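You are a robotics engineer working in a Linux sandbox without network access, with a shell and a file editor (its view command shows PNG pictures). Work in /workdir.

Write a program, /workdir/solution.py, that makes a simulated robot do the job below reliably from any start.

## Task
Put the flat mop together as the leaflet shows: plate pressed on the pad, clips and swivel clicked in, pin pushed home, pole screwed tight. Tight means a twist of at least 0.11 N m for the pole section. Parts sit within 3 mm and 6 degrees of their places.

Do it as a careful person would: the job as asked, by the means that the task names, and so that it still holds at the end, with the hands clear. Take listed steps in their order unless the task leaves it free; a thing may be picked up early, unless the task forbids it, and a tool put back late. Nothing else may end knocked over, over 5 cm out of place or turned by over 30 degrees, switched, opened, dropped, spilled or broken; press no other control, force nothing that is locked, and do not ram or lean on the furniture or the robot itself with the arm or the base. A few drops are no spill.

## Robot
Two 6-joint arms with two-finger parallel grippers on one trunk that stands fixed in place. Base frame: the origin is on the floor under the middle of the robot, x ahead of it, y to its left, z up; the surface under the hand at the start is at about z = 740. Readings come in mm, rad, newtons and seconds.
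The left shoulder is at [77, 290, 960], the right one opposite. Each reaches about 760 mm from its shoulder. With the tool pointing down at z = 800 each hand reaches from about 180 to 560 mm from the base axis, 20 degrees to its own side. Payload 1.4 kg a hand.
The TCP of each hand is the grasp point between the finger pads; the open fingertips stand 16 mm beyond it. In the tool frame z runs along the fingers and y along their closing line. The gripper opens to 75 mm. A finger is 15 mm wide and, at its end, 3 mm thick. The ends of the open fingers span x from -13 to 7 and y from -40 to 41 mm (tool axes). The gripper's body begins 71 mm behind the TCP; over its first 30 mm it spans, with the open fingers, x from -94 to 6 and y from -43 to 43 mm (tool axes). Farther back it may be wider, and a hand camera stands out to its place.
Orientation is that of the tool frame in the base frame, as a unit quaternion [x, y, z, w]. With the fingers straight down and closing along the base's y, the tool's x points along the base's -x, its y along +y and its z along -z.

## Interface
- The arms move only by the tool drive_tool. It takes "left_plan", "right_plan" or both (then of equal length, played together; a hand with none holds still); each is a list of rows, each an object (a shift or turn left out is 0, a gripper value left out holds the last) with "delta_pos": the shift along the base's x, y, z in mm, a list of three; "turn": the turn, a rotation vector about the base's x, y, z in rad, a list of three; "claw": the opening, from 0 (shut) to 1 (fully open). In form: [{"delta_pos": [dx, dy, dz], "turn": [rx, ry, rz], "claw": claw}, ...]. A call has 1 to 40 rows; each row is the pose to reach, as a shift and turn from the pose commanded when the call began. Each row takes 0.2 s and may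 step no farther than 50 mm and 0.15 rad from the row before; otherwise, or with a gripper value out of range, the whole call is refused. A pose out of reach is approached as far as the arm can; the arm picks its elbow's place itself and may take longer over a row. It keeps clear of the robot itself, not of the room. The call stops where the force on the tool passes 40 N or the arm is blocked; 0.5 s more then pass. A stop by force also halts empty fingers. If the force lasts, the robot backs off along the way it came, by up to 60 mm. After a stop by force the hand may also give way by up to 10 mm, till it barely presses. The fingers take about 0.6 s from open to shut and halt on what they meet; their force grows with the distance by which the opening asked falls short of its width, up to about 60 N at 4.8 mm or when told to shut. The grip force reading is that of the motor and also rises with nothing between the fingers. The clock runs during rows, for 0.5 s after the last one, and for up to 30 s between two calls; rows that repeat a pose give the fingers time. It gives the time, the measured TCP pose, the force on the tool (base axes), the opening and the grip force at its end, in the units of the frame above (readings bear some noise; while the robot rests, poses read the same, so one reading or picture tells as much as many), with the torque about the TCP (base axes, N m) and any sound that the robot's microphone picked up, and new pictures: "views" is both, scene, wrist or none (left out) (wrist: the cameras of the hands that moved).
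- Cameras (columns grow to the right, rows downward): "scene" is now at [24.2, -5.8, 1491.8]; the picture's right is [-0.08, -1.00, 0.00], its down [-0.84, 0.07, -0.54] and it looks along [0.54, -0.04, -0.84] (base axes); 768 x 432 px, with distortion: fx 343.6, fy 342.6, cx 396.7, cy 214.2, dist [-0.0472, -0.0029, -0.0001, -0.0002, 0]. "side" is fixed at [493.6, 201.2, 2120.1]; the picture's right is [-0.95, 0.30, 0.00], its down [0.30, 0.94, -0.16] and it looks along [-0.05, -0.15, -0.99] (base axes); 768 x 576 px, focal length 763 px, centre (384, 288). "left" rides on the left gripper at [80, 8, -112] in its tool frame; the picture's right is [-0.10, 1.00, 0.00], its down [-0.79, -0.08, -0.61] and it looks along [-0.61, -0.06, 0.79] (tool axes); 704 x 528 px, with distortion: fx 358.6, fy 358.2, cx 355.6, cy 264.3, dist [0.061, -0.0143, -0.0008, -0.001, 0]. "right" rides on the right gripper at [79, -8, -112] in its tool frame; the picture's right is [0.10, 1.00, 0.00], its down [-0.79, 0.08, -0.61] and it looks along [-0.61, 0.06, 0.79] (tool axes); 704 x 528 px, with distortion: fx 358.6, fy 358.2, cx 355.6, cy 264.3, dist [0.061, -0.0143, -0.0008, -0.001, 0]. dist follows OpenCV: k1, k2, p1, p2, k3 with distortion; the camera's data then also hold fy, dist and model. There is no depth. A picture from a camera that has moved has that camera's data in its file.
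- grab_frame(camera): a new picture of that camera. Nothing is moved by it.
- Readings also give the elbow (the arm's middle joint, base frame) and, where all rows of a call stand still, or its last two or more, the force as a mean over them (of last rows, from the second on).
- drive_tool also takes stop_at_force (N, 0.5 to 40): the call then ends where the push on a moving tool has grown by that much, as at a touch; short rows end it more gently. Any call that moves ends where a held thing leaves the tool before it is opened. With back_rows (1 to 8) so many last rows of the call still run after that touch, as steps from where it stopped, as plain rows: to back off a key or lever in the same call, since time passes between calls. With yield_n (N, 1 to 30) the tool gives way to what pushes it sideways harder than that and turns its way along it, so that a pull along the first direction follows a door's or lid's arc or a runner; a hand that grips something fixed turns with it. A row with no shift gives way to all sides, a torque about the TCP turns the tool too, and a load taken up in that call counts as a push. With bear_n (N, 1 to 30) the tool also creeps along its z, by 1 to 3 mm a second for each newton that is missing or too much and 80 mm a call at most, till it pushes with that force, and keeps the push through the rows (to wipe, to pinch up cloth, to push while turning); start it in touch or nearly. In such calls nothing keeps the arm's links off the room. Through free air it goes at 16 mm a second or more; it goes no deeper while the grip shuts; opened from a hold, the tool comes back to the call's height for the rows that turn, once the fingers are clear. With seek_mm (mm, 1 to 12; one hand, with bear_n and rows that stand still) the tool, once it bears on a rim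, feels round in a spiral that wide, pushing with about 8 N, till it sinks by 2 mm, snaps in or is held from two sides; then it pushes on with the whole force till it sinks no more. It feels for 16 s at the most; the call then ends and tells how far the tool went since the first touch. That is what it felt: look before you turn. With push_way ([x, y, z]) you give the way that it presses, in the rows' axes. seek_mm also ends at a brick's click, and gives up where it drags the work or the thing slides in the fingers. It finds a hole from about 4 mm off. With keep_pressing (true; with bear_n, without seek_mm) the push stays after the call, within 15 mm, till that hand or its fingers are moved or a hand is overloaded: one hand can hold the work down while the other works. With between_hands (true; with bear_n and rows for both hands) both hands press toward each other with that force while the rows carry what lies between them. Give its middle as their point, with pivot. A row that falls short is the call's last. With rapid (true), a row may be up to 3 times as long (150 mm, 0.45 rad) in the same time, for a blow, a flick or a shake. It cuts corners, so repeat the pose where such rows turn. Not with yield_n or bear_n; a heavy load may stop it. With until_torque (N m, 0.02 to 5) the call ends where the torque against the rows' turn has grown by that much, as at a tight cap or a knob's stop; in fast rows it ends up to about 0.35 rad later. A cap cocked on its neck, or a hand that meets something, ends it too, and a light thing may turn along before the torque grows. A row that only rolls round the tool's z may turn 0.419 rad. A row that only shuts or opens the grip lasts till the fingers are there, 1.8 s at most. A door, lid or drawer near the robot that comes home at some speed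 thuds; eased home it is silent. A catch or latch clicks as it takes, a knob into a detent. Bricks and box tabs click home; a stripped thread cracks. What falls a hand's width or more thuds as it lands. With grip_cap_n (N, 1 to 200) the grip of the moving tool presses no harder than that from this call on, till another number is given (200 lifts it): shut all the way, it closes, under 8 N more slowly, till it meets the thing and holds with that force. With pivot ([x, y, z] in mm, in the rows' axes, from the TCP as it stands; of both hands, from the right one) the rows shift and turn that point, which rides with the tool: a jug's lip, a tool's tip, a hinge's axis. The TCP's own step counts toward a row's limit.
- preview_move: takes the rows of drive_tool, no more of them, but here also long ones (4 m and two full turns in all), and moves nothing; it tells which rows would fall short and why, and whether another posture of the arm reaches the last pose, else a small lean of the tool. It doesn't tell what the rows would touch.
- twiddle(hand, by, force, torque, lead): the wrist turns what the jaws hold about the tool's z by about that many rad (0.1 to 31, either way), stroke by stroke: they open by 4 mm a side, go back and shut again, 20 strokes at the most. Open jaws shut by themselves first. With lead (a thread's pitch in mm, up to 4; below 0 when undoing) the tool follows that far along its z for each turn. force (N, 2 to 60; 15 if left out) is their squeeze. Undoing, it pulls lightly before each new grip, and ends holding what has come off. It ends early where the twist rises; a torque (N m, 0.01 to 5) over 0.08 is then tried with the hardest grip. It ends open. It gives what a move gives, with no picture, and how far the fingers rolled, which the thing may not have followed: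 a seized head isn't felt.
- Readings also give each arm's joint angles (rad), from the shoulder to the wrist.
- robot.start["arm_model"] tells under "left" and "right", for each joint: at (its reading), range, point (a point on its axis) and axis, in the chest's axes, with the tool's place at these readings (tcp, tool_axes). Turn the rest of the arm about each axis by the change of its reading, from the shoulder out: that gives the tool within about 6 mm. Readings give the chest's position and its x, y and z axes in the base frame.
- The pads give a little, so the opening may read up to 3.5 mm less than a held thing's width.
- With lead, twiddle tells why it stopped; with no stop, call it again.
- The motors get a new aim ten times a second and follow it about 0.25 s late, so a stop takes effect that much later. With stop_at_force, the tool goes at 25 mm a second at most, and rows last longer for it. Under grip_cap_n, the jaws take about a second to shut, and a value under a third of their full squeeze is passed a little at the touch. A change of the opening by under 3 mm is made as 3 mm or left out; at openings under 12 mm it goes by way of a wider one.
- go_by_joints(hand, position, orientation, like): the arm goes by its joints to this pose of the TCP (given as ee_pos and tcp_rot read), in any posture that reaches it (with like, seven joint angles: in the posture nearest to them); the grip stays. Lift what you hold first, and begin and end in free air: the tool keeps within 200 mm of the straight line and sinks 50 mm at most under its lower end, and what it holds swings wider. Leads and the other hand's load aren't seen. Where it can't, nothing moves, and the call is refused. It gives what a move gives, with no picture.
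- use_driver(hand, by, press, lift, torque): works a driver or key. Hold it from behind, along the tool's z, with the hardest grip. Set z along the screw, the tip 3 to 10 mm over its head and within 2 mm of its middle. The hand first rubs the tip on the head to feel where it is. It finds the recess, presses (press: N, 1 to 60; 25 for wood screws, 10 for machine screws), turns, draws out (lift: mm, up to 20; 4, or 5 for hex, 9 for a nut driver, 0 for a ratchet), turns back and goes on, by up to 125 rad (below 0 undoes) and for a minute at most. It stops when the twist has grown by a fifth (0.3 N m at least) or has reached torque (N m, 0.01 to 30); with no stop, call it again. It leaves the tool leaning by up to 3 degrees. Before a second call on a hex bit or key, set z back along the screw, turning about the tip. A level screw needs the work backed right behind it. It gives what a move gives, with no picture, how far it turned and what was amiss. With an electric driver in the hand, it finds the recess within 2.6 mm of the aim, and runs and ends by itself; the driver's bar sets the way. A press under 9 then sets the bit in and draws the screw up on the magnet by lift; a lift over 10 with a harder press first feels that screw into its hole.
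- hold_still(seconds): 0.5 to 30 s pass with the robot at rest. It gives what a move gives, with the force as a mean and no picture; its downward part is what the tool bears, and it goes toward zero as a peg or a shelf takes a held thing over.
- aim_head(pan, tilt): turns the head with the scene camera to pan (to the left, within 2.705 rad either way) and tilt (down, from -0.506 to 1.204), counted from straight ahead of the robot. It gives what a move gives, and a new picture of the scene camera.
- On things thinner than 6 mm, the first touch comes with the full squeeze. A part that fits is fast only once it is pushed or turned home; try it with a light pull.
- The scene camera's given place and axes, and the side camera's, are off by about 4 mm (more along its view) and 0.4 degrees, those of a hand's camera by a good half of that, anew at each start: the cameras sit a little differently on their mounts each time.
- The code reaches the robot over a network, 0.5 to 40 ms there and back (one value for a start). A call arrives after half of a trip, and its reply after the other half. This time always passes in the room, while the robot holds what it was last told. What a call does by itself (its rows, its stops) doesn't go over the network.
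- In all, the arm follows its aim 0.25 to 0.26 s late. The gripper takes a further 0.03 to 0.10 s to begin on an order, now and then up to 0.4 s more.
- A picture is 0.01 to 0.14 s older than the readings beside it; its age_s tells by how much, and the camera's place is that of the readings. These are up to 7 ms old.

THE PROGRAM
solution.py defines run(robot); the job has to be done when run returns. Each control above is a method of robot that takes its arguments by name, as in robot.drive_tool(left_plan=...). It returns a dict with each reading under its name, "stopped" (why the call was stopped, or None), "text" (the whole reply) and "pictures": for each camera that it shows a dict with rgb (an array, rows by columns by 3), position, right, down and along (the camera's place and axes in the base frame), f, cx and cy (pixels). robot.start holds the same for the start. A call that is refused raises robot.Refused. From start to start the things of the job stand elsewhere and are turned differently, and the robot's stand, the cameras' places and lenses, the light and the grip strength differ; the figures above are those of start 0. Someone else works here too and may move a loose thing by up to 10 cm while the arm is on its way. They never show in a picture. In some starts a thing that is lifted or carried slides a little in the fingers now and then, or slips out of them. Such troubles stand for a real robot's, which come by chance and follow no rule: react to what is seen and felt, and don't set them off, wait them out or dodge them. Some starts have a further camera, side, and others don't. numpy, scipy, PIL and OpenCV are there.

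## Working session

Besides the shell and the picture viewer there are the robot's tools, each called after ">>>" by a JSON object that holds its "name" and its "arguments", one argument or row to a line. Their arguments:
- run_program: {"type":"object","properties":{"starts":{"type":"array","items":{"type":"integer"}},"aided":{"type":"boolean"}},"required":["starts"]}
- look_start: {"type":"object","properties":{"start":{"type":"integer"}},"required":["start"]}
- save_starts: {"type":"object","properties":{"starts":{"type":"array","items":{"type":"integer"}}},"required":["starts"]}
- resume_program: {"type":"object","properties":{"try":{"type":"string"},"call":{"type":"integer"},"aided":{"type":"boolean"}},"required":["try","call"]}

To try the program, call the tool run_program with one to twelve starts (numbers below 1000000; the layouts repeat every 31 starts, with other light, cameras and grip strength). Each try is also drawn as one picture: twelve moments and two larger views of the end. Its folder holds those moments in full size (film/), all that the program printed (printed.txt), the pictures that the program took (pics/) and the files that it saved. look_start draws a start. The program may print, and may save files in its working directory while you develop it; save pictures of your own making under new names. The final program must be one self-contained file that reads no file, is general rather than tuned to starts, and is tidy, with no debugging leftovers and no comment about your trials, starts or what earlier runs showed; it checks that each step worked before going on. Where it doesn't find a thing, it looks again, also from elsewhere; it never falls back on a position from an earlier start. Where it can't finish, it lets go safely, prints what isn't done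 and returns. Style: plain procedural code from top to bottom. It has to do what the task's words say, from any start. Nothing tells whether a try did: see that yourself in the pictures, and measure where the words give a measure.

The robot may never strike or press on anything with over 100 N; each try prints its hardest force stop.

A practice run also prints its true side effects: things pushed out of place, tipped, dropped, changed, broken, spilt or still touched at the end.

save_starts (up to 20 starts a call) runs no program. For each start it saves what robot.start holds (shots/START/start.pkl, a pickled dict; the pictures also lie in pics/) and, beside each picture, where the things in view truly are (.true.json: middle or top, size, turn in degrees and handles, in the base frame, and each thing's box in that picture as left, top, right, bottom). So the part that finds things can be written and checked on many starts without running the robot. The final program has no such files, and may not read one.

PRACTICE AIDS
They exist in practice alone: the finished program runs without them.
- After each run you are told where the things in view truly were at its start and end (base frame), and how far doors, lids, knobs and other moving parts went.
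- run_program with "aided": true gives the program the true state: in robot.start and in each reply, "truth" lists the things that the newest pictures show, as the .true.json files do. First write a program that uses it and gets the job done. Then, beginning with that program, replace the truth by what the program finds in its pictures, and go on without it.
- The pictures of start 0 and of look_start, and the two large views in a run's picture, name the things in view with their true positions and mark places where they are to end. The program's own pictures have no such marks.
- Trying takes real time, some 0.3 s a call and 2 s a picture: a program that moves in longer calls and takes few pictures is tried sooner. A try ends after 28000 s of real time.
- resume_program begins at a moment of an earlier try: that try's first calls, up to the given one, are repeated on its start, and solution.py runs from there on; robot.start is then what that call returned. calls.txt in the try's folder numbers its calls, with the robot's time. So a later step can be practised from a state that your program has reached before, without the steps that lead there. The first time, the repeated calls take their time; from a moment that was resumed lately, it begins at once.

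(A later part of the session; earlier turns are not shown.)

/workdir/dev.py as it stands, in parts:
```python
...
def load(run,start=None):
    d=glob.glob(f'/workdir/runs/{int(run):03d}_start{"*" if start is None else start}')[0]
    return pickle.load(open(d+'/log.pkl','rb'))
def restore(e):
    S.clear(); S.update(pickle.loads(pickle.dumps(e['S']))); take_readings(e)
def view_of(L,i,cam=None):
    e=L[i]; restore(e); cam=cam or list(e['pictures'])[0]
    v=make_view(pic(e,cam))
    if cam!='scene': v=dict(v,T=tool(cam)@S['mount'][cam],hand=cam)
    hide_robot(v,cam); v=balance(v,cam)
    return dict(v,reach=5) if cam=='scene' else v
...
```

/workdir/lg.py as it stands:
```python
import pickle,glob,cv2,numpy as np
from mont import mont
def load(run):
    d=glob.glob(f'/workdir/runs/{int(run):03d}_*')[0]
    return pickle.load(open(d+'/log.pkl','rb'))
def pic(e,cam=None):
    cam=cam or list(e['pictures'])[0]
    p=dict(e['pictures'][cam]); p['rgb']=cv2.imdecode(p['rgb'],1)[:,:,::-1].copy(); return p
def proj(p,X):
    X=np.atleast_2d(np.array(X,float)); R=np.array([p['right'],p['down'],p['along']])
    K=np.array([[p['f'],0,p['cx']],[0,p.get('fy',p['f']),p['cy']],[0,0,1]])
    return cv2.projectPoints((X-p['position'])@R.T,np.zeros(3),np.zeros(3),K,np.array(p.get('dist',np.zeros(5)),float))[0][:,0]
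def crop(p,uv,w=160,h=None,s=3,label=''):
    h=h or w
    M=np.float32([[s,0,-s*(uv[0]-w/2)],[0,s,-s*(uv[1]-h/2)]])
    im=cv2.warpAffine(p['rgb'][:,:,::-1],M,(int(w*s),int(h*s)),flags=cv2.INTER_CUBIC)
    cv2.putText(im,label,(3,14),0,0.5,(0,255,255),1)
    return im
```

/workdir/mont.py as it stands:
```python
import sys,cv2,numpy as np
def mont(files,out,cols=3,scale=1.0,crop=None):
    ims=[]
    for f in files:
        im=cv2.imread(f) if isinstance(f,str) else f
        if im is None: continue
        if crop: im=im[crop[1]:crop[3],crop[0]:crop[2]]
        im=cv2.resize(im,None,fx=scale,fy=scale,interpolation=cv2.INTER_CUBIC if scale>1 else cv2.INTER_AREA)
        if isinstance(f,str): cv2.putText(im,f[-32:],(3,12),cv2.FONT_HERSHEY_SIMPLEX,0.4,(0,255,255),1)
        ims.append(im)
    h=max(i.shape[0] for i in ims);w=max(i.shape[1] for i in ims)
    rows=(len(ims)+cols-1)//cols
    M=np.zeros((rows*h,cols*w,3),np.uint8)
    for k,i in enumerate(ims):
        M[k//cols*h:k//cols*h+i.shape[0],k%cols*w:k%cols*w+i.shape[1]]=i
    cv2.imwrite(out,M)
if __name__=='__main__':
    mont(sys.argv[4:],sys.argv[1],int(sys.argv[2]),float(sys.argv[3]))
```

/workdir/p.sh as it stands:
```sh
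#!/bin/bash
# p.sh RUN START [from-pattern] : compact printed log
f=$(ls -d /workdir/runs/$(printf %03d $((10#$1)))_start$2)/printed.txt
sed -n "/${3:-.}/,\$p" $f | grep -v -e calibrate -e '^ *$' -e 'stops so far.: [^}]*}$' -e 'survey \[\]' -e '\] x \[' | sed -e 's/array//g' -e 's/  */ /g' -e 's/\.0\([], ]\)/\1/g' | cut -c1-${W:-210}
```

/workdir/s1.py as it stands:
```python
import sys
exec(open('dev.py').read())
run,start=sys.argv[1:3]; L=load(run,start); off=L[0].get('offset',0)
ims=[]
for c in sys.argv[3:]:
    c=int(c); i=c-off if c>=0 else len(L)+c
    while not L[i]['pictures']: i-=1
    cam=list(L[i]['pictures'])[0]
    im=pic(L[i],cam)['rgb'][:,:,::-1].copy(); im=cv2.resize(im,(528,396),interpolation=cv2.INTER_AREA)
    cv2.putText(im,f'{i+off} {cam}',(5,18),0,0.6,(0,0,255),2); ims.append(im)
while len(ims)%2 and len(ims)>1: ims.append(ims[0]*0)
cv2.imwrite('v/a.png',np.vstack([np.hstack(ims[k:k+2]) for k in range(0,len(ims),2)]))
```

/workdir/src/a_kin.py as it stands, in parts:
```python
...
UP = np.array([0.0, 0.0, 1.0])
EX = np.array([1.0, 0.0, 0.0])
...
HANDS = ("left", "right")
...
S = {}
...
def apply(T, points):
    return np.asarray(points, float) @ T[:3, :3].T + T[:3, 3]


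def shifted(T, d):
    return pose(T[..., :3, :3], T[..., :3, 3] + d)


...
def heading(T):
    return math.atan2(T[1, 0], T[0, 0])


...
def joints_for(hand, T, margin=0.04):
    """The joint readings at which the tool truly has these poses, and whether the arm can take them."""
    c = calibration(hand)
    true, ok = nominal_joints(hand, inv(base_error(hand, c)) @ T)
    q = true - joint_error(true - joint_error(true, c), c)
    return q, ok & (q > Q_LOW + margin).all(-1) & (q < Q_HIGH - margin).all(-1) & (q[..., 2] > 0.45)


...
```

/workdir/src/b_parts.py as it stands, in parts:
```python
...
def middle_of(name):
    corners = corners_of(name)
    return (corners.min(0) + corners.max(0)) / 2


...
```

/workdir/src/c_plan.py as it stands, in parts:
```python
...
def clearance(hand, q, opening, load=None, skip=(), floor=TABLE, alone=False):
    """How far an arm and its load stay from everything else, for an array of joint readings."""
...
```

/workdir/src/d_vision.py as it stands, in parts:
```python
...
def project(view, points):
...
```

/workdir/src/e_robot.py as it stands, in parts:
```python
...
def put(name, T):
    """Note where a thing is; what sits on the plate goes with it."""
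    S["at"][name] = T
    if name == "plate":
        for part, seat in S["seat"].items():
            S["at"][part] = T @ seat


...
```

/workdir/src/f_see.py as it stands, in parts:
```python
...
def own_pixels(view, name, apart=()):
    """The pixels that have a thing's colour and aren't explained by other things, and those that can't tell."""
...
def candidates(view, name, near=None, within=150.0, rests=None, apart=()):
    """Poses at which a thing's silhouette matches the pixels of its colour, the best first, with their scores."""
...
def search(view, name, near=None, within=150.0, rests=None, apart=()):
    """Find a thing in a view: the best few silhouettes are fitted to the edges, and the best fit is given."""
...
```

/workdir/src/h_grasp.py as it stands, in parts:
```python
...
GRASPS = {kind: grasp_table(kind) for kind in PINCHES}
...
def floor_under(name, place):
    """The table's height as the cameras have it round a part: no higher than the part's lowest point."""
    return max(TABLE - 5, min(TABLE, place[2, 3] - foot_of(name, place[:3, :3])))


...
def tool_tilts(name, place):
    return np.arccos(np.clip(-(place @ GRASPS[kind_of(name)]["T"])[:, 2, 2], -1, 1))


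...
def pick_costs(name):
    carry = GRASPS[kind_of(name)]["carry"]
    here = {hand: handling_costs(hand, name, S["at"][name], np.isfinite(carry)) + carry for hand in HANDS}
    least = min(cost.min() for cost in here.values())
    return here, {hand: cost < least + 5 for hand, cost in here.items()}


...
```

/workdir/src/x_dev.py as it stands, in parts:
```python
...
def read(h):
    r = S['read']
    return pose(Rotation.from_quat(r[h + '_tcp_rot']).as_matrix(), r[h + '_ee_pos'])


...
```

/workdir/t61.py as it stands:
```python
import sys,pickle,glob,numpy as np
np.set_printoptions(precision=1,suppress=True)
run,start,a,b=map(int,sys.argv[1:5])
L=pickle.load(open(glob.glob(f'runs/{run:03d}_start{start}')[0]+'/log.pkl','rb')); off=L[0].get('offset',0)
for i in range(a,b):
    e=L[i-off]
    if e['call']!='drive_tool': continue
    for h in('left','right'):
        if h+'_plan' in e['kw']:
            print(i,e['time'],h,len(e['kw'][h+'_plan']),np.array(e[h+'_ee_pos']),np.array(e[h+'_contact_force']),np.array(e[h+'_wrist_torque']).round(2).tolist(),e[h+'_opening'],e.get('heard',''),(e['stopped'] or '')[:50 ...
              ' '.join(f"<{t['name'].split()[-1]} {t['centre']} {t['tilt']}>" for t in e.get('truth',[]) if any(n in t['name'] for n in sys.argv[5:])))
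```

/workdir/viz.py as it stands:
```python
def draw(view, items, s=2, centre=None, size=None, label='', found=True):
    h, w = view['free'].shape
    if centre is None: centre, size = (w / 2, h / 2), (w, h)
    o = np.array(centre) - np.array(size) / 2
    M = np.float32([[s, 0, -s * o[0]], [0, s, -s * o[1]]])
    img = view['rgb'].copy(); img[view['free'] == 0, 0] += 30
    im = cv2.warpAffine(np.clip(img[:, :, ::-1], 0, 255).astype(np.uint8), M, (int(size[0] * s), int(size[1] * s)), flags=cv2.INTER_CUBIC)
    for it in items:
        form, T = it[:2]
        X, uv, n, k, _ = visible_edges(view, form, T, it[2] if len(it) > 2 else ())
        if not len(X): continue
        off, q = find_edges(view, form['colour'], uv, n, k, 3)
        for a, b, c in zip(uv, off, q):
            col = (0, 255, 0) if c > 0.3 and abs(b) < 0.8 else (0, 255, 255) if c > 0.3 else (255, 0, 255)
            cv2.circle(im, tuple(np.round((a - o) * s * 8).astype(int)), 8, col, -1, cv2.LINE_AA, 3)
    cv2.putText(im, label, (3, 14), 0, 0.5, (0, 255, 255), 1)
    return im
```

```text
                                                                                                                                                                                                                                                                                                                                                                                                                                                                                                                                                                                                                                                                                                                                                                                                                                                                                                                                                                                                                                                                                                                                                                                                                                                                                                                                                                          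                                                                                                                                                                                                                                                                                                                                                                                                                                                                                                                                                                                                                                                                                                                                                                                                                                                                                                                                                                                                                                                                                                                                                                            
real time 1673 cpu 76 calls 817 pictures 175

start 12: the program ran to its end; ended at 1120 s after 726 calls; force stops 0; side effects: none; picture: runs/041_start12/film.png
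truly, at the start (base frame, mm): mop pad middle [452.0, 75.0, 744.0], turned -95.0 degrees; mop plate middle [289.0, -3.0, 752.0], turned -87.0 degrees; pole socket middle [346.0, -9.0, 763.0], turned -97.0 degrees; hinge pin middle [327.0, -307.0, 748.0], turned -143.0 degrees; end clip middle [348.0, 321.0, 751.0], turned 69.0 degrees; end clip middle [497.0, 478.0, 751.0], turned 103.0 degrees; swivel fork middle [459.0, 321.0, 753.0], turned -173.0 degrees; pole section middle [510.0, -300.0, 885.0], turned -89.0 degrees; mop parts holder middle [510.0, -260.0, 758.0], turned -89.0 degrees; mop leaflet middle [733.0, 176.0, 873.0], turned -86.0 degrees
truly, at the end (base frame, mm): mop pad middle [406.0, 15.0, 744.0], turned -170.0 degrees; mop plate middle [405.0, 17.0, 761.0], turned -170.0 degrees; pole socket middle [405.0, 17.0, 819.0], turned 8.0 degrees; hinge pin middle [406.0, 8.0, 791.0], turned 9.0 degrees; end clip middle [272.0, -7.0, 764.0], turned 10.0 degrees; end clip middle [538.0, 40.0, 764.0], turned 10.0 degrees; swivel fork middle [405.0, 17.0, 778.0], turned -170.0 degrees; pole section middle [405.0, 17.0, 968.0], turned -11.0 degrees
                                                                                                                                                                                                                                                                                                                                                                                                                                                                                                                                                                                                                                                                                                                                                                                                                                                                                                                                                                                                                                                                                                                                                                                                                                                        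                                                                                                                                                                                                                                                                                                                                                                                                                                                                                                                                                                                                                                                                                                                                                                                                                                                                                                                                                                                                                                                                                                                                                                                                                                                                                              
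real time 1440 cpu 64 calls 727 pictures 168

start 13: the program ran to its end; ended at 1264 s after 806 calls; force stops 0; side effects: none; picture: runs/041_start13/film.png
truly, at the start (base frame, mm): mop pad middle [401.0, -52.0, 744.0], turned -90.0 degrees; mop plate middle [245.0, -15.0, 752.0], turned 78.0 degrees; pole socket middle [337.0, -328.0, 782.0], turned 21.0 degrees; hinge pin middle [314.0, -385.0, 748.0], turned 109.0 degrees; end clip middle [257.0, 278.0, 751.0], turned 169.0 degrees; end clip middle [443.0, 195.0, 751.0], turned -16.0 degrees; swivel fork middle [401.0, 316.0, 753.0], turned -98.0 degrees; pole section middle [442.0, -468.0, 885.0], turned -94.0 degrees; mop parts holder middle [444.0, -428.0, 758.0], turned -94.0 degrees
truly, at the end (base frame, mm): mop pad middle [389.0, 35.0, 744.0], turned -159.0 degrees; mop plate middle [389.0, 34.0, 761.0], turned 21.0 degrees; pole socket middle [389.0, 34.0, 819.0], turned 19.0 degrees; hinge pin middle [392.0, 26.0, 791.0], turned 20.0 degrees; end clip middle [515.0, 82.0, 764.0], turned 20.0 degrees; end clip middle [263.0, -13.0, 764.0], turned -159.0 degrees; swivel fork middle [389.0, 34.0, 778.0], turned 21.0 degrees; pole section middle [389.0, 34.0, 968.0], turned 42.0 degrees
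                                                                                                                                                                                                                                                                                                                                                                                                                                                                                                                                                                                                                                                                                                                                                                                                                                                                                                                                                                                                                                                                                                                                                                                                                                                                                                                                                                                                                                                                                                                                                                                                                                                                                                                                                                                                                                                                                                                                                                                                                                                                                                                                                                                                                                                                                                                                                                                                                                                                                                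                                                     
real time 1699 cpu 102 calls 807 pictures 182
```

```bash
cd /workdir; for s in 1 4 5 6 8 9 2 10 11 12 13; do echo "== $s"; W=150 ./p.sh 41 $s | grep "TROUBLE\|Not done\|put together\|fringe\|press failed\|REPLY" | head -12; done; echo == 7;  W=170 ./p.sh 41 7 | grep "STEP\|TROUBLE\|Not done" | head -40
```

```text
== 1
[77 t=137] fringe 2 0.53 238 [ 0.15 -1.04 -9.01 -0. -0. 0.02] <pad [376, 2, 744] -124 0> <plate [375, 3, 761] -124 0>
[104 t=187] REPLY drive_tool None {'heard': 'snap'}
[137 t=249] REPLY drive_tool None {'heard': 'snap'}
[201 t=370] REPLY drive_tool None {'heard': 'snap'}
[690 t=1051] TROUBLE no straight way for the right arm
The mop is put together.
== 4
[110 t=188] fringe 2 0.61 234 [ 1.98 0.13 -9. 0. 0. -0.03] <pad [366, 44, 744] 55 0> <plate [365, 43, 761] -125 0>
[141 t=230] REPLY drive_tool None {'heard': 'snap'}
[172 t=278] REPLY drive_tool None {'heard': 'snap'}
[289 t=512] REPLY drive_tool None {'heard': 'snap'}
The mop is put together.
== 5
[132 t=226] fringe 2 0.53 234 [-0.1 -1.41 -8.99 -0. -0. -0.35] <pad [388, 37, 744] -117 0> <plate [387, 37, 761] -117 0>
[160 t=263] REPLY drive_tool None {'heard': 'snap'}
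[190 t=306] REPLY drive_tool None {'heard': 'snap'}
[268 t=450] REPLY drive_tool None {'heard': 'snap'}
[306 t=536] TROUBLE the pin can't be taken as it lies
The mop is put together.
== 6
[95 t=170] fringe 2 0.55 231 [ 0.3 -1.76 -9.02 0. -0. 0.28] <pad [386, -1, 744] -123 0> <plate [385, 0, 761] -123 0>
[149 t=244] REPLY drive_tool None {'heard': 'snap'}
[181 t=304] REPLY drive_tool None {'heard': 'snap'}
[245 t=415] REPLY drive_tool None {'heard': 'snap'}
The mop is put together.
== 8
[59 t=116] REPLY drive_tool stopped in row 13 (right hand): the arm was blocked; the commanded pose is now the measured one {}
[59 t=116] press failed stopped in row 13 (right hand): the arm was blocked; the commanded pose is now the measured one
[86 t=163] fringe 2 0.51 191 [ 0.45 1. -9.05 0. -0. 0.2 ] <pad [430, 15, 744] 55 0> <plate [430, 14, 761] -125 0>
[111 t=202] REPLY drive_tool None {'heard': 'snap'}
[151 t=262] REPLY drive_tool stopped in row 1 (left hand): the arm was blocked (hand on something outside); the commanded pose is now the measured one
[151 t=262] press failed stopped in row 1 (left hand): the arm was blocked (hand on something outside); the commanded pose is now the measured one
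[153 t=266] REPLY drive_tool stopped in row 19 (left hand): the arm was blocked (hand on something outside); the commanded pose is now the measured on
[153 t=266] press failed stopped in row 19 (left hand): the arm was blocked (hand on something outside); the commanded pose is now the measured one
[155 t=270] REPLY drive_tool stopped in row 19 (left hand): the arm was blocked (hand on something outside); the commanded pose is now the measured on
[155 t=270] press failed stopped in row 19 (left hand): the arm was blocked (hand on something outside); the commanded pose is now the measured one
[167 t=285] REPLY drive_tool None {'heard': 'snap'}
[255 t=463] REPLY drive_tool None {'heard': 'snap'}
== 9
[84 t=154] fringe 2 0.62 221 [-0.48 0.43 -9.01 0. 0. -0.46] <pad [364, 98, 744] 53 0> <plate [364, 99, 761] -126 0>
[113 t=203] REPLY drive_tool None {'heard': 'snap'}
[150 t=276] REPLY drive_tool None {'heard': 'snap'}
[213 t=375] REPLY drive_tool None {'heard': 'snap'}
[278 t=511] REPLY drive_tool stopped in row 9 (right hand): the held thing left the tool; the commanded pose is now the measured one {}
[278 t=511] TROUBLE stopped in row 9 (right hand): the held thing left the tool; the commanded pose is now the measured one
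The mop is put together.
== 2
[52 t=120] REPLY drive_tool stopped in row 4 (left hand): the held thing left the tool; the commanded pose is now the measured one {}
[52 t=120] TROUBLE stopped in row 4 (left hand): the held thing left the tool; the commanded pose is now the measured one
[120 t=228] fringe 2 0.5 226 [ 1.2 -0.79 -9.03 0. -0. -0.22] <pad [401, 52, 744] 53 0> <plate [400, 52, 761] -127 0>
[161 t=284] REPLY drive_tool None {'heard': 'snap'}
[193 t=329] REPLY drive_tool None {'heard': 'snap'}
[257 t=436] REPLY drive_tool None {'heard': 'snap'}
The mop is put together.
== 10
[99 t=204] fringe 2 0.59 235 [ 0.44 0.71 -8.99 -0. -0. 0.07] <pad [387, 64, 744] -126 0> <plate [387, 63, 761] 54 0>
[127 t=250] REPLY drive_tool None {'heard': 'snap'}
[160 t=306] REPLY drive_tool None {'heard': 'snap'}
[224 t=417] REPLY drive_tool None {'heard': 'snap'}
The mop is put together.
== 11
[145 t=263] fringe 2 0.57 205 [-0.04 -1.3 -8.98 -0. -0. 0.19] <pad [373, -1, 744] -126 0> <plate [372, 0, 761] -126 0>
[177 t=324] REPLY drive_tool None {'heard': 'snap'}
[233 t=404] REPLY drive_tool None {'heard': 'snap'}
[330 t=594] REPLY drive_tool None {'heard': 'snap'}
[779 t=1216] TROUBLE no straight way for the right arm
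The mop is put together.
== 12
[117 t=230] fringe 2 0.61 235 [ 0.87 -1.86 -9.01 0. -0. -0.17] <pad [377, 43, 744] -125 0> <plate [374, 43, 761] -125 0>
[144 t=271] REPLY drive_tool None {'heard': 'snap'}
[172 t=312] REPLY drive_tool None {'heard': 'snap'}
[240 t=420] REPLY drive_tool None {'heard': 'snap'}
[693 t=1054] TROUBLE no straight way for the right arm
The mop is put together.
== 13
[142 t=233] fringe 2 0.58 210 [ 0.28 0.37 -9. -0. -0. 0.34] <pad [410, 23, 744] -134 0> <plate [410, 23, 761] 46 0>
[173 t=294] REPLY drive_tool None {'heard': 'snap'}
[207 t=346] REPLY drive_tool None {'heard': 'snap'}
[277 t=465] REPLY drive_tool None {'heard': 'snap'}
[295 t=498] REPLY drive_tool stopped in row 5 (right hand): the held thing left the tool; the commanded pose is now the measured one {}
[295 t=498] TROUBLE stopped in row 5 (right hand): the held thing left the tool; the commanded pose is now the measured one
The mop is put together.
== 7
[2 t=7] STEP things found
[17 t=43] STEP plate pressed on the pad
[30 t=72] TROUBLE stopped in row 4 (left hand): the held thing left the tool; the commanded pose is now the measured one
[37 t=82] STEP plate pressed on the pad
[166 t=296] STEP first clip clicked in
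[196 t=338] STEP second clip clicked in
[222 t=383] TROUBLE stopped in row 7 (left hand): the held thing left the tool; the commanded pose is now the measured one
[229 t=392] STEP second clip clicked in
[236 t=414] TROUBLE the clip can't be taken as it lies
[242 t=423] STEP second clip clicked in
[282 t=525] TROUBLE the clip can't be found
[288 t=534] STEP second clip clicked in
[352 t=688] TROUBLE the clip can't be found
[358 t=700] STEP second clip clicked in
[436 t=895] TROUBLE the clip can't be found
[442 t=906] STEP second clip clicked in
[511 t=1070] TROUBLE the clip can't be found
[517 t=1082] STEP second clip clicked in
[575 t=1212] TROUBLE the clip can't be found
[581 t=1221] STEP second clip clicked in
[609 t=1288] TROUBLE the clip can't be found
Not done: second clip clicked in, fork clicked in, socket set in the fork, pin pushed home, pole stood in the socket, pole screwed tight
```

```bash
cd /workdir; W=210 ./p.sh 41 7 | awk -F'[[ ]' '$2>=196 && $2<290' | grep -v "route\|adrift\|afresh" | head -60; python3 s1.py 41 7 231 233 235 244
```

```text
[196 t=338] STEP second clip clicked in
[200 t=345] spot clip2 (0.67, 56, 0.8, ([-1.97, 0.87, -0.49, -0.01, -0.01, 0. ]))
[200 t=345] plan clip2 left final 26 tilts [0.01 0. ] [477.78 170.32 752.7 ]
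[202 t=348] spot clip2 (0.96, 81, 0.84, ([46.05, 23.38, -0.03, -0.02, -0.13, 0.8 ]))
[205 t=350] spot clip2 (0.96, 81, 0.84, ([ 0.34, 0.23, -0.07, 0.03, 0.1 , -0.07]))
[205 t=350] plan clip2 left final 26 tilts [15.02 15. ] [477.78 170.32 752.7 ]
[207 t=353] spot clip2 (0.96, 80, 9, ([-1.36, 1.86, 1.27, 0.22, 0.14, 0.31]))
[209 t=356] spot clip2 (0.94, 79, 9, ([ 0.15, 0.52, -0.56, 0.17, -0.27, 0. ]))
[211 t=363] at grasp [-1.2 0.48 1.06 0.08 0.37 0.15]
[214 t=366] load clip2 0.96 43 [-0.01 0.12 0.19 -0.25 0.33 0.02]
[216 t=370] load clip2 0.93 42 [ 0.28 0.04 -0.44 0.07 -0.32 -0.03]
[219 t=373] seat clip2 0.97 0.83 [ 0.83 -0.42 18.64 -0.08 -0.08 0.07] <plate [399, 55, 761] -126 0> <clip [319, -54, 764] -126 0> <clip [479, 164, 782] 54 0>
[220 t=377] stroke 0 [-2.15 0.36 12.23]
[221 t=381] stroke 1 [ 0.42 -1.05 12.31]
[222 t=383] REPLY drive_tool stopped in row 7 (left hand): the held thing left the tool; the commanded pose is now the measured one {}
[222 t=383] TROUBLE stopped in row 7 (left hand): the held thing left the tool; the commanded pose is now the measured one
[229 t=392] look round {'leaflet': 0.93, 'holder': 0.51, 'pole': 0.63, 'socket': 0.63, 'pin': 0.73, 'fork': 0.8, 'clip2': 0.4} {'clip2'}
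[229 t=392] STEP second clip clicked in
[233 t=403] examine clip2 2 (0.3, 0.36, ([-1. , -0. , -0.01]), ([ 853.73, -713.28, 754.92])) <clip [319, -54, 764] -126 0> <clip [478, 167, 771] 55 20>
[236 t=414] TROUBLE the clip can't be taken as it lies
[242 t=423] look round {'leaflet': 0.92, 'holder': 0.53, 'pole': 0.62, 'socket': 0.62, 'pin': 0.71, 'fork': 0.81, 'clip2': 0.25} set()
[242 t=423] STEP second clip clicked in
[246 t=434] look round {'leaflet': 0.93, 'holder': 0.53, 'pole': 0.61, 'socket': 0.59, 'pin': 0.72, 'fork': 0.76, 'clip2': 0.33} {'clip2'}
[252 t=454] examine clip2 3 (0.24, 0.23, ([-0.02, -0. , -1. ]), ([ 822.56, -733.54, 750.1 ])) <clip [319, -54, 764] -126 0> <clip [478, 167, 771] 55 20>
[254 t=458] hunt clip2 [ 640. -540. 765.] (0.46, 0.0)
[256 t=465] hunt clip2 [ 540. -280. 765.] None
[258 t=468] hunt clip2 [ 420. -160. 765.] (0.66, 0.21)
[261 t=479] hunt clip2 [580. 220. 765.] None
[264 t=488] hunt clip2 [ 620. -340. 765.] (0.54, 0.92)
[270 t=500] examine clip2 3 (0.26, 0.11, ([ 0. , 0.01, -1. ]), ([ 409.26, -669.68, 750.32])) <clip [319, -54, 764] -126 0> <clip [478, 167, 771] 55 20>
[272 t=505] hunt clip2 [ 360. -560. 765.] (0.58, 0.0)
[274 t=510] hunt clip2 [ 540. -280. 765.] None
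[276 t=515] hunt clip2 [ 480. -540. 765.] (0.56, 0.51)
[282 t=525] examine clip2 3 (0.1, 0.15, ([-0.99, 0. , 0.17]), ([ 247.2 , -442.59, 753.68])) <clip [319, -54, 764] -126 0> <clip [478, 167, 771] 55 20>
[282 t=525] TROUBLE the clip can't be found
[288 t=534] look round {'leaflet': 0.92, 'holder': 0.51, 'pole': 0.61, 'socket': 0.6, 'pin': 0.71, 'fork': 0.82, 'clip2': 0} {'clip2'}
[288 t=534] STEP second clip clicked in
```

View /workdir/v/a.png

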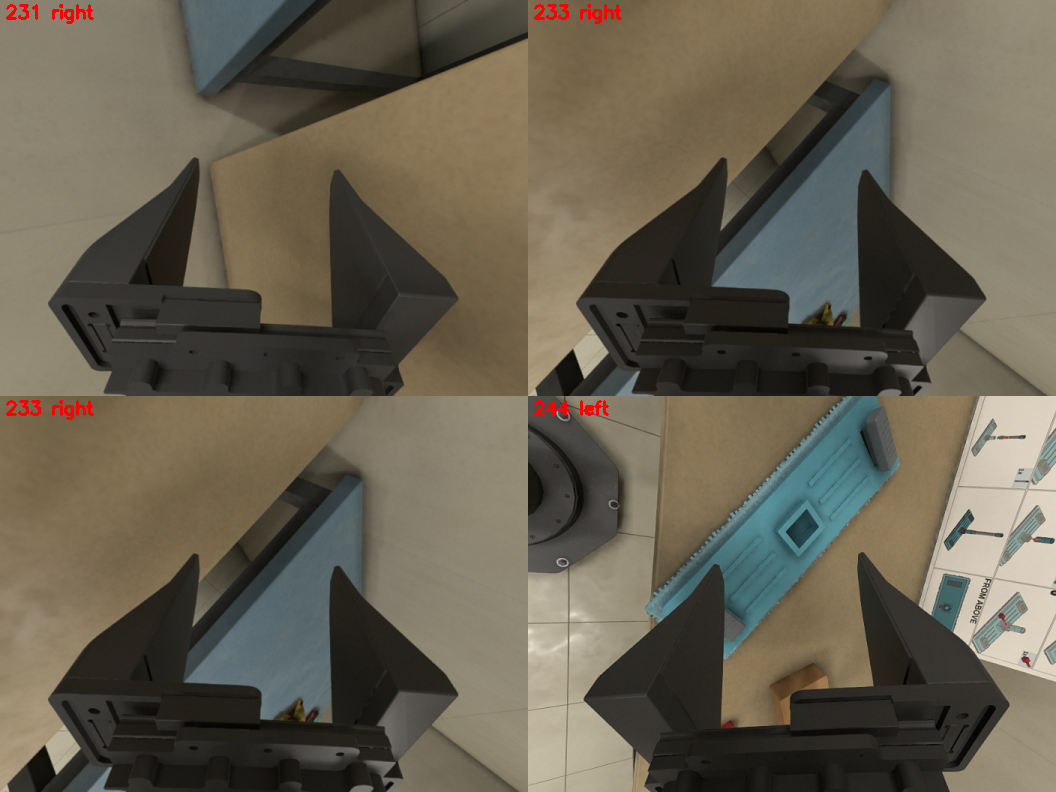

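```bash
cd /workdir; W=190 ./p.sh 41 5 | awk -F'[[ ]' '$2>=296 && $2<335' | grep -v "route\|adrift\|afresh" | head -16; echo; W=190 ./p.sh 41 8 | awk -F'[[ ]' '$2>=136 && $2<170' | grep -v "route\|adrift\|afresh" | head -30; python3 t61.py 41 8 140 168 clip | cut -c1-220 | head -30; W=190 ./p.sh 41 8 | grep "TROUBLE\|Not done\|put tog"
```

```text
[301 t=518] in seat socket 2 0.79 125 [-0.22 0.31 -1.02 0.31 0.2 -0.96] <plate [421, 32, 761] -160 0> <socket [421, 32, 819] -160 0>
[301 t=518] STEP pin pushed home
[306 t=536] spot pin (0.95, 63, 0.7, ([-1.61, -3.74, -1.75, -0.12, 0.02, -1.03]))
[306 t=536] TROUBLE the pin can't be taken as it lies
[312 t=547] look round {'leaflet': 0.92, 'holder': 0.61, 'pole': 0.63, 'pin': 0.61} set()
[316 t=558] in seat socket 2 0.77 98 [-0.18 0.61 -1.26 0.52 0.29 -0.63] <plate [421, 32, 761] -160 0> <socket [421, 32, 819] -160 0>
[316 t=558] STEP pin pushed home
[322 t=577] spot pin (0.95, 62, 0.71, ([-1.42, 3.64, 0.23, -0.17, 0.09, 0.25]))
[322 t=577] plan pin right final 16 tilts [44.7 45. ] [429.1 11.37 791.5 ]
[324 t=582] spot pin (0.89, 31, 9, ([ 1.35, -0.22, -0.21, -0.01, 0.07, -0.37]))
[326 t=585] spot pin (0.73, 24, 9, ([ 0.01, 1.1 , -1.07, 0.17, 0.13, -0.18]))
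[327 t=589] at grasp [-0.09 0.04 -0.12 0.16 -0.15 -0.2 ]
[330 t=591] load pin 0.58 7 [-0.31 0.14 -0.16 -0.05 0.08 0.13]
[332 t=594] load pin 0.59 8 [ 0.36 -0.26 0.16 0.09 -0.09 -0.11]
[334 t=594] seat pin 0.58 0.73 [ -3.42 -52.61 -4.23 0.72 -0.07 -0.19] <plate [421, 32, 761] -160 0> <pin [438, -27, 789] 20 0>

[136 t=251] went on [-0.22 0.35 2.89]
[137 t=251] seat clip2 0.86 0.8 [ 0.06 0.93 3.27 0.37 0.08 -0.2 ] <plate [429, 11, 761] -125 0> <clip [351, -99, 766] -126 0> <clip [507, 121, 764] 54 0>
[137 t=251] insert clip2 0 3.3 0.9 [ 0.7 -0.2 3.5]
[139 t=253] press 6 [0. 1.2 9.1] []
[141 t=255] press 11 [-0.4 1.4 14.1] []
[143 t=256] press 15 [-0.6 -0.2 17.9] []
[145 t=258] press 19 [ 0.1 0.6 21.9] []
[147 t=260] press 24 [-1.3 0.9 26. ] []
[149 t=261] press 29 [-0.6 0.8 30. ] []
[151 t=262] REPLY drive_tool stopped in row 1 (left hand): the arm was blocked (hand on something outside); the commanded pose is now the measured one {}
[151 t=262] press failed stopped in row 1 (left hand): the arm was blocked (hand on something outside); the commanded pose is now the measured one
[151 t=262] press 29 [-0.5 -0.5 3.2] []
[153 t=266] REPLY drive_tool stopped in row 19 (left hand): the arm was blocked (hand on something outside); the commanded pose is now the measured one {}
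[153 t=266] press failed stopped in row 19 (left hand): the arm was blocked (hand on something outside); the commanded pose is now the measured one
[153 t=266] press 29 [-0.3 0. 3.5] []
[155 t=270] REPLY drive_tool stopped in row 19 (left hand): the arm was blocked (hand on something outside); the commanded pose is now the measured one {}
[155 t=270] press failed stopped in row 19 (left hand): the arm was blocked (hand on something outside); the commanded pose is now the measured one
[155 t=270] press 34 [ 1.2 -1.9 3.9] []
[163 t=282] press 6 [ 1. -1.3 11.9] []
[165 t=284] press 11 [-0.5 0.7 14. ] []
[167 t=285] REPLY drive_tool None {'heard': 'snap'}
[167 t=285] press 15 [ 1.1 -0.6 19.9] ['snap']
141 254.9 left 5 [352.6 -92.9 777.7] [-0.4  1.4 14.1] [0.17, -0.11, 0.01] 25.2   <clip [351.0, -99.0, 766.0] 1> <clip [507.0, 121.0, 764.0] 0>
143 256.5 left 5 [352.1 -92.7 777.2] [-0.6 -0.2 17.9] [0.16, -0.11, 0.04] 25.2   <clip [351.0, -99.0, 766.0] 1> <clip [507.0, 121.0, 764.0] 0>
145 258.1 left 5 [351.8 -92.6 776.7] [ 0.1  0.6 21.9] [0.1, -0.08, 0.01] 25.2   <clip [351.0, -99.0, 766.0] 0> <clip [507.0, 121.0, 764.0] 0>
147 259.6 left 5 [350.3 -90.4 774.6] [-1.3  0.9 26. ] [0.12, -0.09, 0.05] 25.2   <clip [351.0, -99.0, 766.0] 0> <clip [507.0, 121.0, 764.0] 0>
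149 261.2 left 5 [349.5 -88.2 769.7] [-0.6  0.8 30. ] [0.08, -0.06, 0.06] 25.2   <clip [351.0, -99.0, 766.0] 0> <clip [507.0, 121.0, 764.0] 0>
151 261.9 left 3 [353.5 -93.8 779.2] [-0.5 -0.5  3.2] [0.02, -0.03, -0.01] 25.2  stopped in row 1 (left hand): the arm was blocked  <clip [351.0, -99.0, 766.0] 0> <clip [507.0, 121.0, 764.0] 0>
153 266.2 left 19 [353.1 -94.5 779.3] [-0.3  0.   3.5] [-0.02, 0.01, 0.02] 25.2  stopped in row 19 (left hand): the arm was blocked <clip [351.0, -100.0, 766.0] 0> <clip [507.0, 121.0, 764.0] 0>
155 270.5 left 20 [353.1 -94.5 779.2] [ 1.2 -1.9  3.9] [0.03, 0.05, 0.05] 25.2  stopped in row 19 (left hand): the arm was blocked <clip [351.0, -100.0, 766.0] 1> <clip [507.0, 121.0, 764.0] 0>
157 271.9 left 4 [353.2 -94.3 779.1] [ 2.1 -2.1  7.9] [0.01, 0.03, -0.01] 25.2   <clip [351.0, -100.0, 766.0] 1> <clip [507.0, 121.0, 764.0] 0>
158 273.2 left 3 [353.4 -95.2 779. ] [ 0.9 -1.   6.1] [0.1, -0.02, -0.01] 43.0   <clip [351.0, -99.0, 765.0] 0> <clip [507.0, 121.0, 764.0] 0>
159 275.0 left 6 [340.5 -79.7 808.8] [ 1.1 -1.6 -1.2] [-0.03, 0.01, 0.02] 43.2   <clip [351.0, -97.0, 765.0] 0> <clip [508.0, 122.0, 764.0] 0>
160 276.5 left 3 [339.4 -78.2 809.2] [ 1.5 -2.1 -0.4] [0.01, 0.04, -0.02] 0.0   <clip [351.0, -97.0, 765.0] 0> <clip [508.0, 122.0, 764.0] 0>
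161 280.5 left 17 [347.8 -88.1 795.2] [0.4 0.3 5.7] [0.02, 0.04, -0.03] 0.0   <clip [351.0, -97.0, 765.0] 1> <clip [508.0, 122.0, 764.0] 0>
163 282.2 left 6 [347.6 -87.  794.4] [ 1.  -1.3 11.9] [-0.02, 0.02, 0.01] 0.0   <clip [350.0, -97.0, 765.0] 2> <clip [508.0, 122.0, 764.0] 0>
165 283.8 left 5 [347.4 -86.6 793.7] [-0.5  0.7 14. ] [-0.02, 0.0, 0.01] 0.0   <clip [350.0, -97.0, 765.0] 2> <clip [508.0, 122.0, 764.0] 0>
167 285.2 left 4 [347.6 -85.9 792.3] [ 1.1 -0.6 19.9] [-0.01, 0.05, -0.01] 0.0 snap  <clip [351.0, -97.0, 764.0] 0> <clip [508.0, 122.0, 764.0] 0>
The mop is put together.
```

```bash
cd /workdir; cat dev.py | head -30; cat > t71.py <<'E'
exec(open('dev.py').read())
L=load(41,5); restore(L[307])
T0=S['at']['pin']; print(T0[:3,3], np.degrees(heading(T0)))
G=GRASPS['pin']
for dx in (-20,-10,0,10):
    put('pin',shifted(T0,dx*EX))
    here,good=pick_costs('pin')
    print(dx,{h:(np.isfinite(c).sum(),c.min().round(1), np.degrees(tool_tilts('pin',S['at']['pin'])[np.isfinite(c)]).round()[:12]) for h,c in here.items()})
put('pin',T0)
for h in HANDS:
    T=T0@G['T']; k=T[:,2,2]<0.1
    q,ok=joints_for(h,T,0.07); q0,ok0=joints_for(h,T,0.0)
    print(h,(k&ok).sum(),(k&ok0).sum())
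    for i in np.flatnonzero(k&ok0)[::3][:14]:
        print('  ',np.degrees(tool_tilts('pin',T0)[i]).round(), np.degrees(q[i]).round(), joints_for(h,shifted(T[i],45*UP),0.02)[1], clearance(h,q[i],38,floor=floor_under('pin',T0),alone=True).round(1))
E
python3 t71.py 2>&1 | head -50
```

```text
import sys,pickle,glob
for f in ('a_kin','b_shapes','b_parts','c_plan','d_vision','e_robot','f_see','g_find','h_grasp','x_dog','x_log'):
    exec(open(f'/workdir/src/{f}.py').read())
from lg import pic,crop
from mont import mont
exec(open('/workdir/viz.py').read())
def load(run,start=None):
    d=glob.glob(f'/workdir/runs/{int(run):03d}_start{"*" if start is None else start}')[0]
    return pickle.load(open(d+'/log.pkl','rb'))
def restore(e):
    S.clear(); S.update(pickle.loads(pickle.dumps(e['S']))); take_readings(e)
def view_of(L,i,cam=None):
    e=L[i]; restore(e); cam=cam or list(e['pictures'])[0]
    v=make_view(pic(e,cam))
    if cam!='scene': v=dict(v,T=tool(cam)@S['mount'][cam],hand=cam)
    hide_robot(v,cam); v=balance(v,cam)
    return dict(v,reach=5) if cam=='scene' else v
def note(*a): print(*a)
def rectify(v,T,z,x0,x1,y0,y1,s=4,grid=10):
    xs,ys=np.meshgrid(np.arange(x0,x1,1/s),np.arange(y1,y0,-1/s))
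    uv=project(v,apply(T,np.column_stack([xs.ravel(),ys.ravel(),np.full(xs.size,z)]))).reshape(*xs.shape,2).astype(np.float32)
    im=np.clip(cv2.remap(v['rgb'],uv,None,cv2.INTER_CUBIC)[:,:,::-1]*1.2,0,255).astype(np.uint8).copy()
    for x in np.arange(math.ceil(x0/grid)*grid,x1,grid):
        for y in np.arange(math.ceil(y0/grid)*grid,y1,grid): cv2.circle(im,(round((x-x0)*s),round((y1-y)*s)),1,(0,0,255),-1)
    return im
def show(L,i,names,s=2,size=(230,200),label=None,after=True):
    v=view_of(L,i); at=L[i+1]['S']['at'] if after and i+1<len(L) else S['at']
    c=project(v,apply(at[names[0]],middle_of(names[0]))[None])[0]
    c=np.clip(c,np.array(size)/2,np.array(v['free'].shape[::-1])-np.array(size)/2)
    return draw(v,[(form_of(n),at[n]) for n in names],s,c,size,label or str(i))
[628.66 -12.88 746.03] -35.64019615337939
-20 {'left': (0, inf, array([], dtype=float64)), 'right': (3, 0.9, array([45., 40., 35.]))}
-10 {'left': (0, inf, array([], dtype=float64)), 'right': (2, 1.9, array([40., 35.]))}
0 {'left': (0, inf, array([], dtype=float64)), 'right': (0, inf, array([], dtype=float64))}
10 {'left': (0, inf, array([], dtype=float64)), 'right': (2, 2.2, array([45., 40.]))}
left 221 236
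   90.0 [ 23.  89.  74. -74.  76.  91.] True [-44.4]
   90.0 [ 19.  93.  62. -67.  57.  91.] True [-44.4]
   90.0 [ 16. 104.  37. -52.  39.  91.] True [-44.4]
   90.0 [ 42.  93.  62. -66. 150.  92.] True [-52.]
   90.0 [ 37.  89.  74. -74. 131.  91.] True [-52.6]
   90.0 [ 32.  87.  79. -78. 111.  91.] True [-47.]
   90.0 [ 26.  88.  78. -77.  90.  91.] True [-44.4]
   90.0 [ 35.  88.  77. -76.  94. -89.] True [-53.]
   90.0 [ 40.  91.  68. -70. 114. -89.] True [-52.8]
   90.0 [ 43.  97.  51. -59. 132. -89.] True [-52.4]
   90.0 [ 18.  94.  60. -66.  27. -89.] True [-44.4]
   90.0 [ 22.  90.  73. -74.  46. -89.] True [-44.3]
   90.0 [ 28.  88.  79. -78.  66. -89.] True [-47.2]
   90.0 [ 23.  89.  73. -74.  77.  91.] True [-44.4]
right 311 321
   95.0 [ 17.  84.  80. -81.  54.   6.] True [-116.7]
   80.0 [ 18.  72.  86. -56.  55.  -6.] True [-82.5]
   65.0 [ 19.  66.  81. -27.  60. -15.] True [-44.1]
   50.0 [ 21.  67.  65.   3.  67. -21.] True [-3.9]
   95.0 [ 17.  84.  81. -81.  54.   6.] True [-115.2]
   80.0 [ 18.  72.  86. -56.  55.  -6.] True [-81.]
   65.0 [ 19.  65.  81. -27.  60. -15.] True [-42.6]
   50.0 [ 21.  67.  65.   3.  67. -21.] True [-2.4]
   95.0 [ 17.  83.  81. -81.  54.   6.] True [-113.2]
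   80.0 [ 18.  71.  86. -56.  55.  -6.] True [-79.]
   65.0 [ 19.  65.  81. -27.  60. -15.] True [-40.6]
   50.0 [ 21.  66.  65.   4.  67. -21.] True [-0.4]
   90.0 [ 17.  80.  83. -74.  54.   2.] True [-107.9]
   75.0 [ 18.  69.  85. -47.  57.  -9.] True [-72.1]
```

```bash
cd /workdir; cat > t72.py <<'E'
exec(open('dev.py').read())
L=load(41,7)
restore(L[228]); T0=S['at']['clip2']; print(T0[:3,3], T0[2,:3])
ims=[]
for i in (229,244,261):
    v=view_of(L,i); put('clip2',T0); S['seen'].discard('clip2')
    own,unk=own_pixels(v,'clip2')
    c=candidates(v,'clip2',T0[:3,3],100)
    print(i,own.sum(),[(round(m,2),T[:3,3].round(),T[2,:3].round(1)) for m,T,k in c[:3]])
    r=search(v,'clip2',T0[:3,3],100)
    print(r and (r['score'],r['count'],r['match'],apply(r['T'],middle_of('clip2')),r['T'][2,:3]))
    uv=project(v,T0[None,:3,3])[0].astype(int); s=40 if i==229 else 80
    im=np.clip(v['rgb'],0,255).astype(np.uint8)[:,:,::-1].copy(); im2=im.copy(); im2[own]=(0,0,255); im2[v['is']['grey']&~own]=(0,255,0)
    f=lambda a: cv2.resize(cv2.getRectSubPix(a,(2*s,2*s),(float(uv[0]),float(uv[1]))),(320,320),interpolation=cv2.INTER_NEAREST)
    ims.append(np.vstack([f(im),f(im2)]))
cv2.imwrite('v/a.png',np.hstack(ims))
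E
python3 t72.py 2>&1 | head -20
```

```text
[480.39 170.22 759.71] [0. 0. 1.]
229 67493 []
None
244 27003 [(-0.28, array([473., 158., 766.]), array([-0.9,  0. ,  0.5])), (-0.29, array([475., 158., 766.]), array([-0.9,  0. ,  0.5])), (-0.31, array([462., 168., 766.]), array([-0.9,  0. ,  0.5]))]
None
261 142 []
None
```

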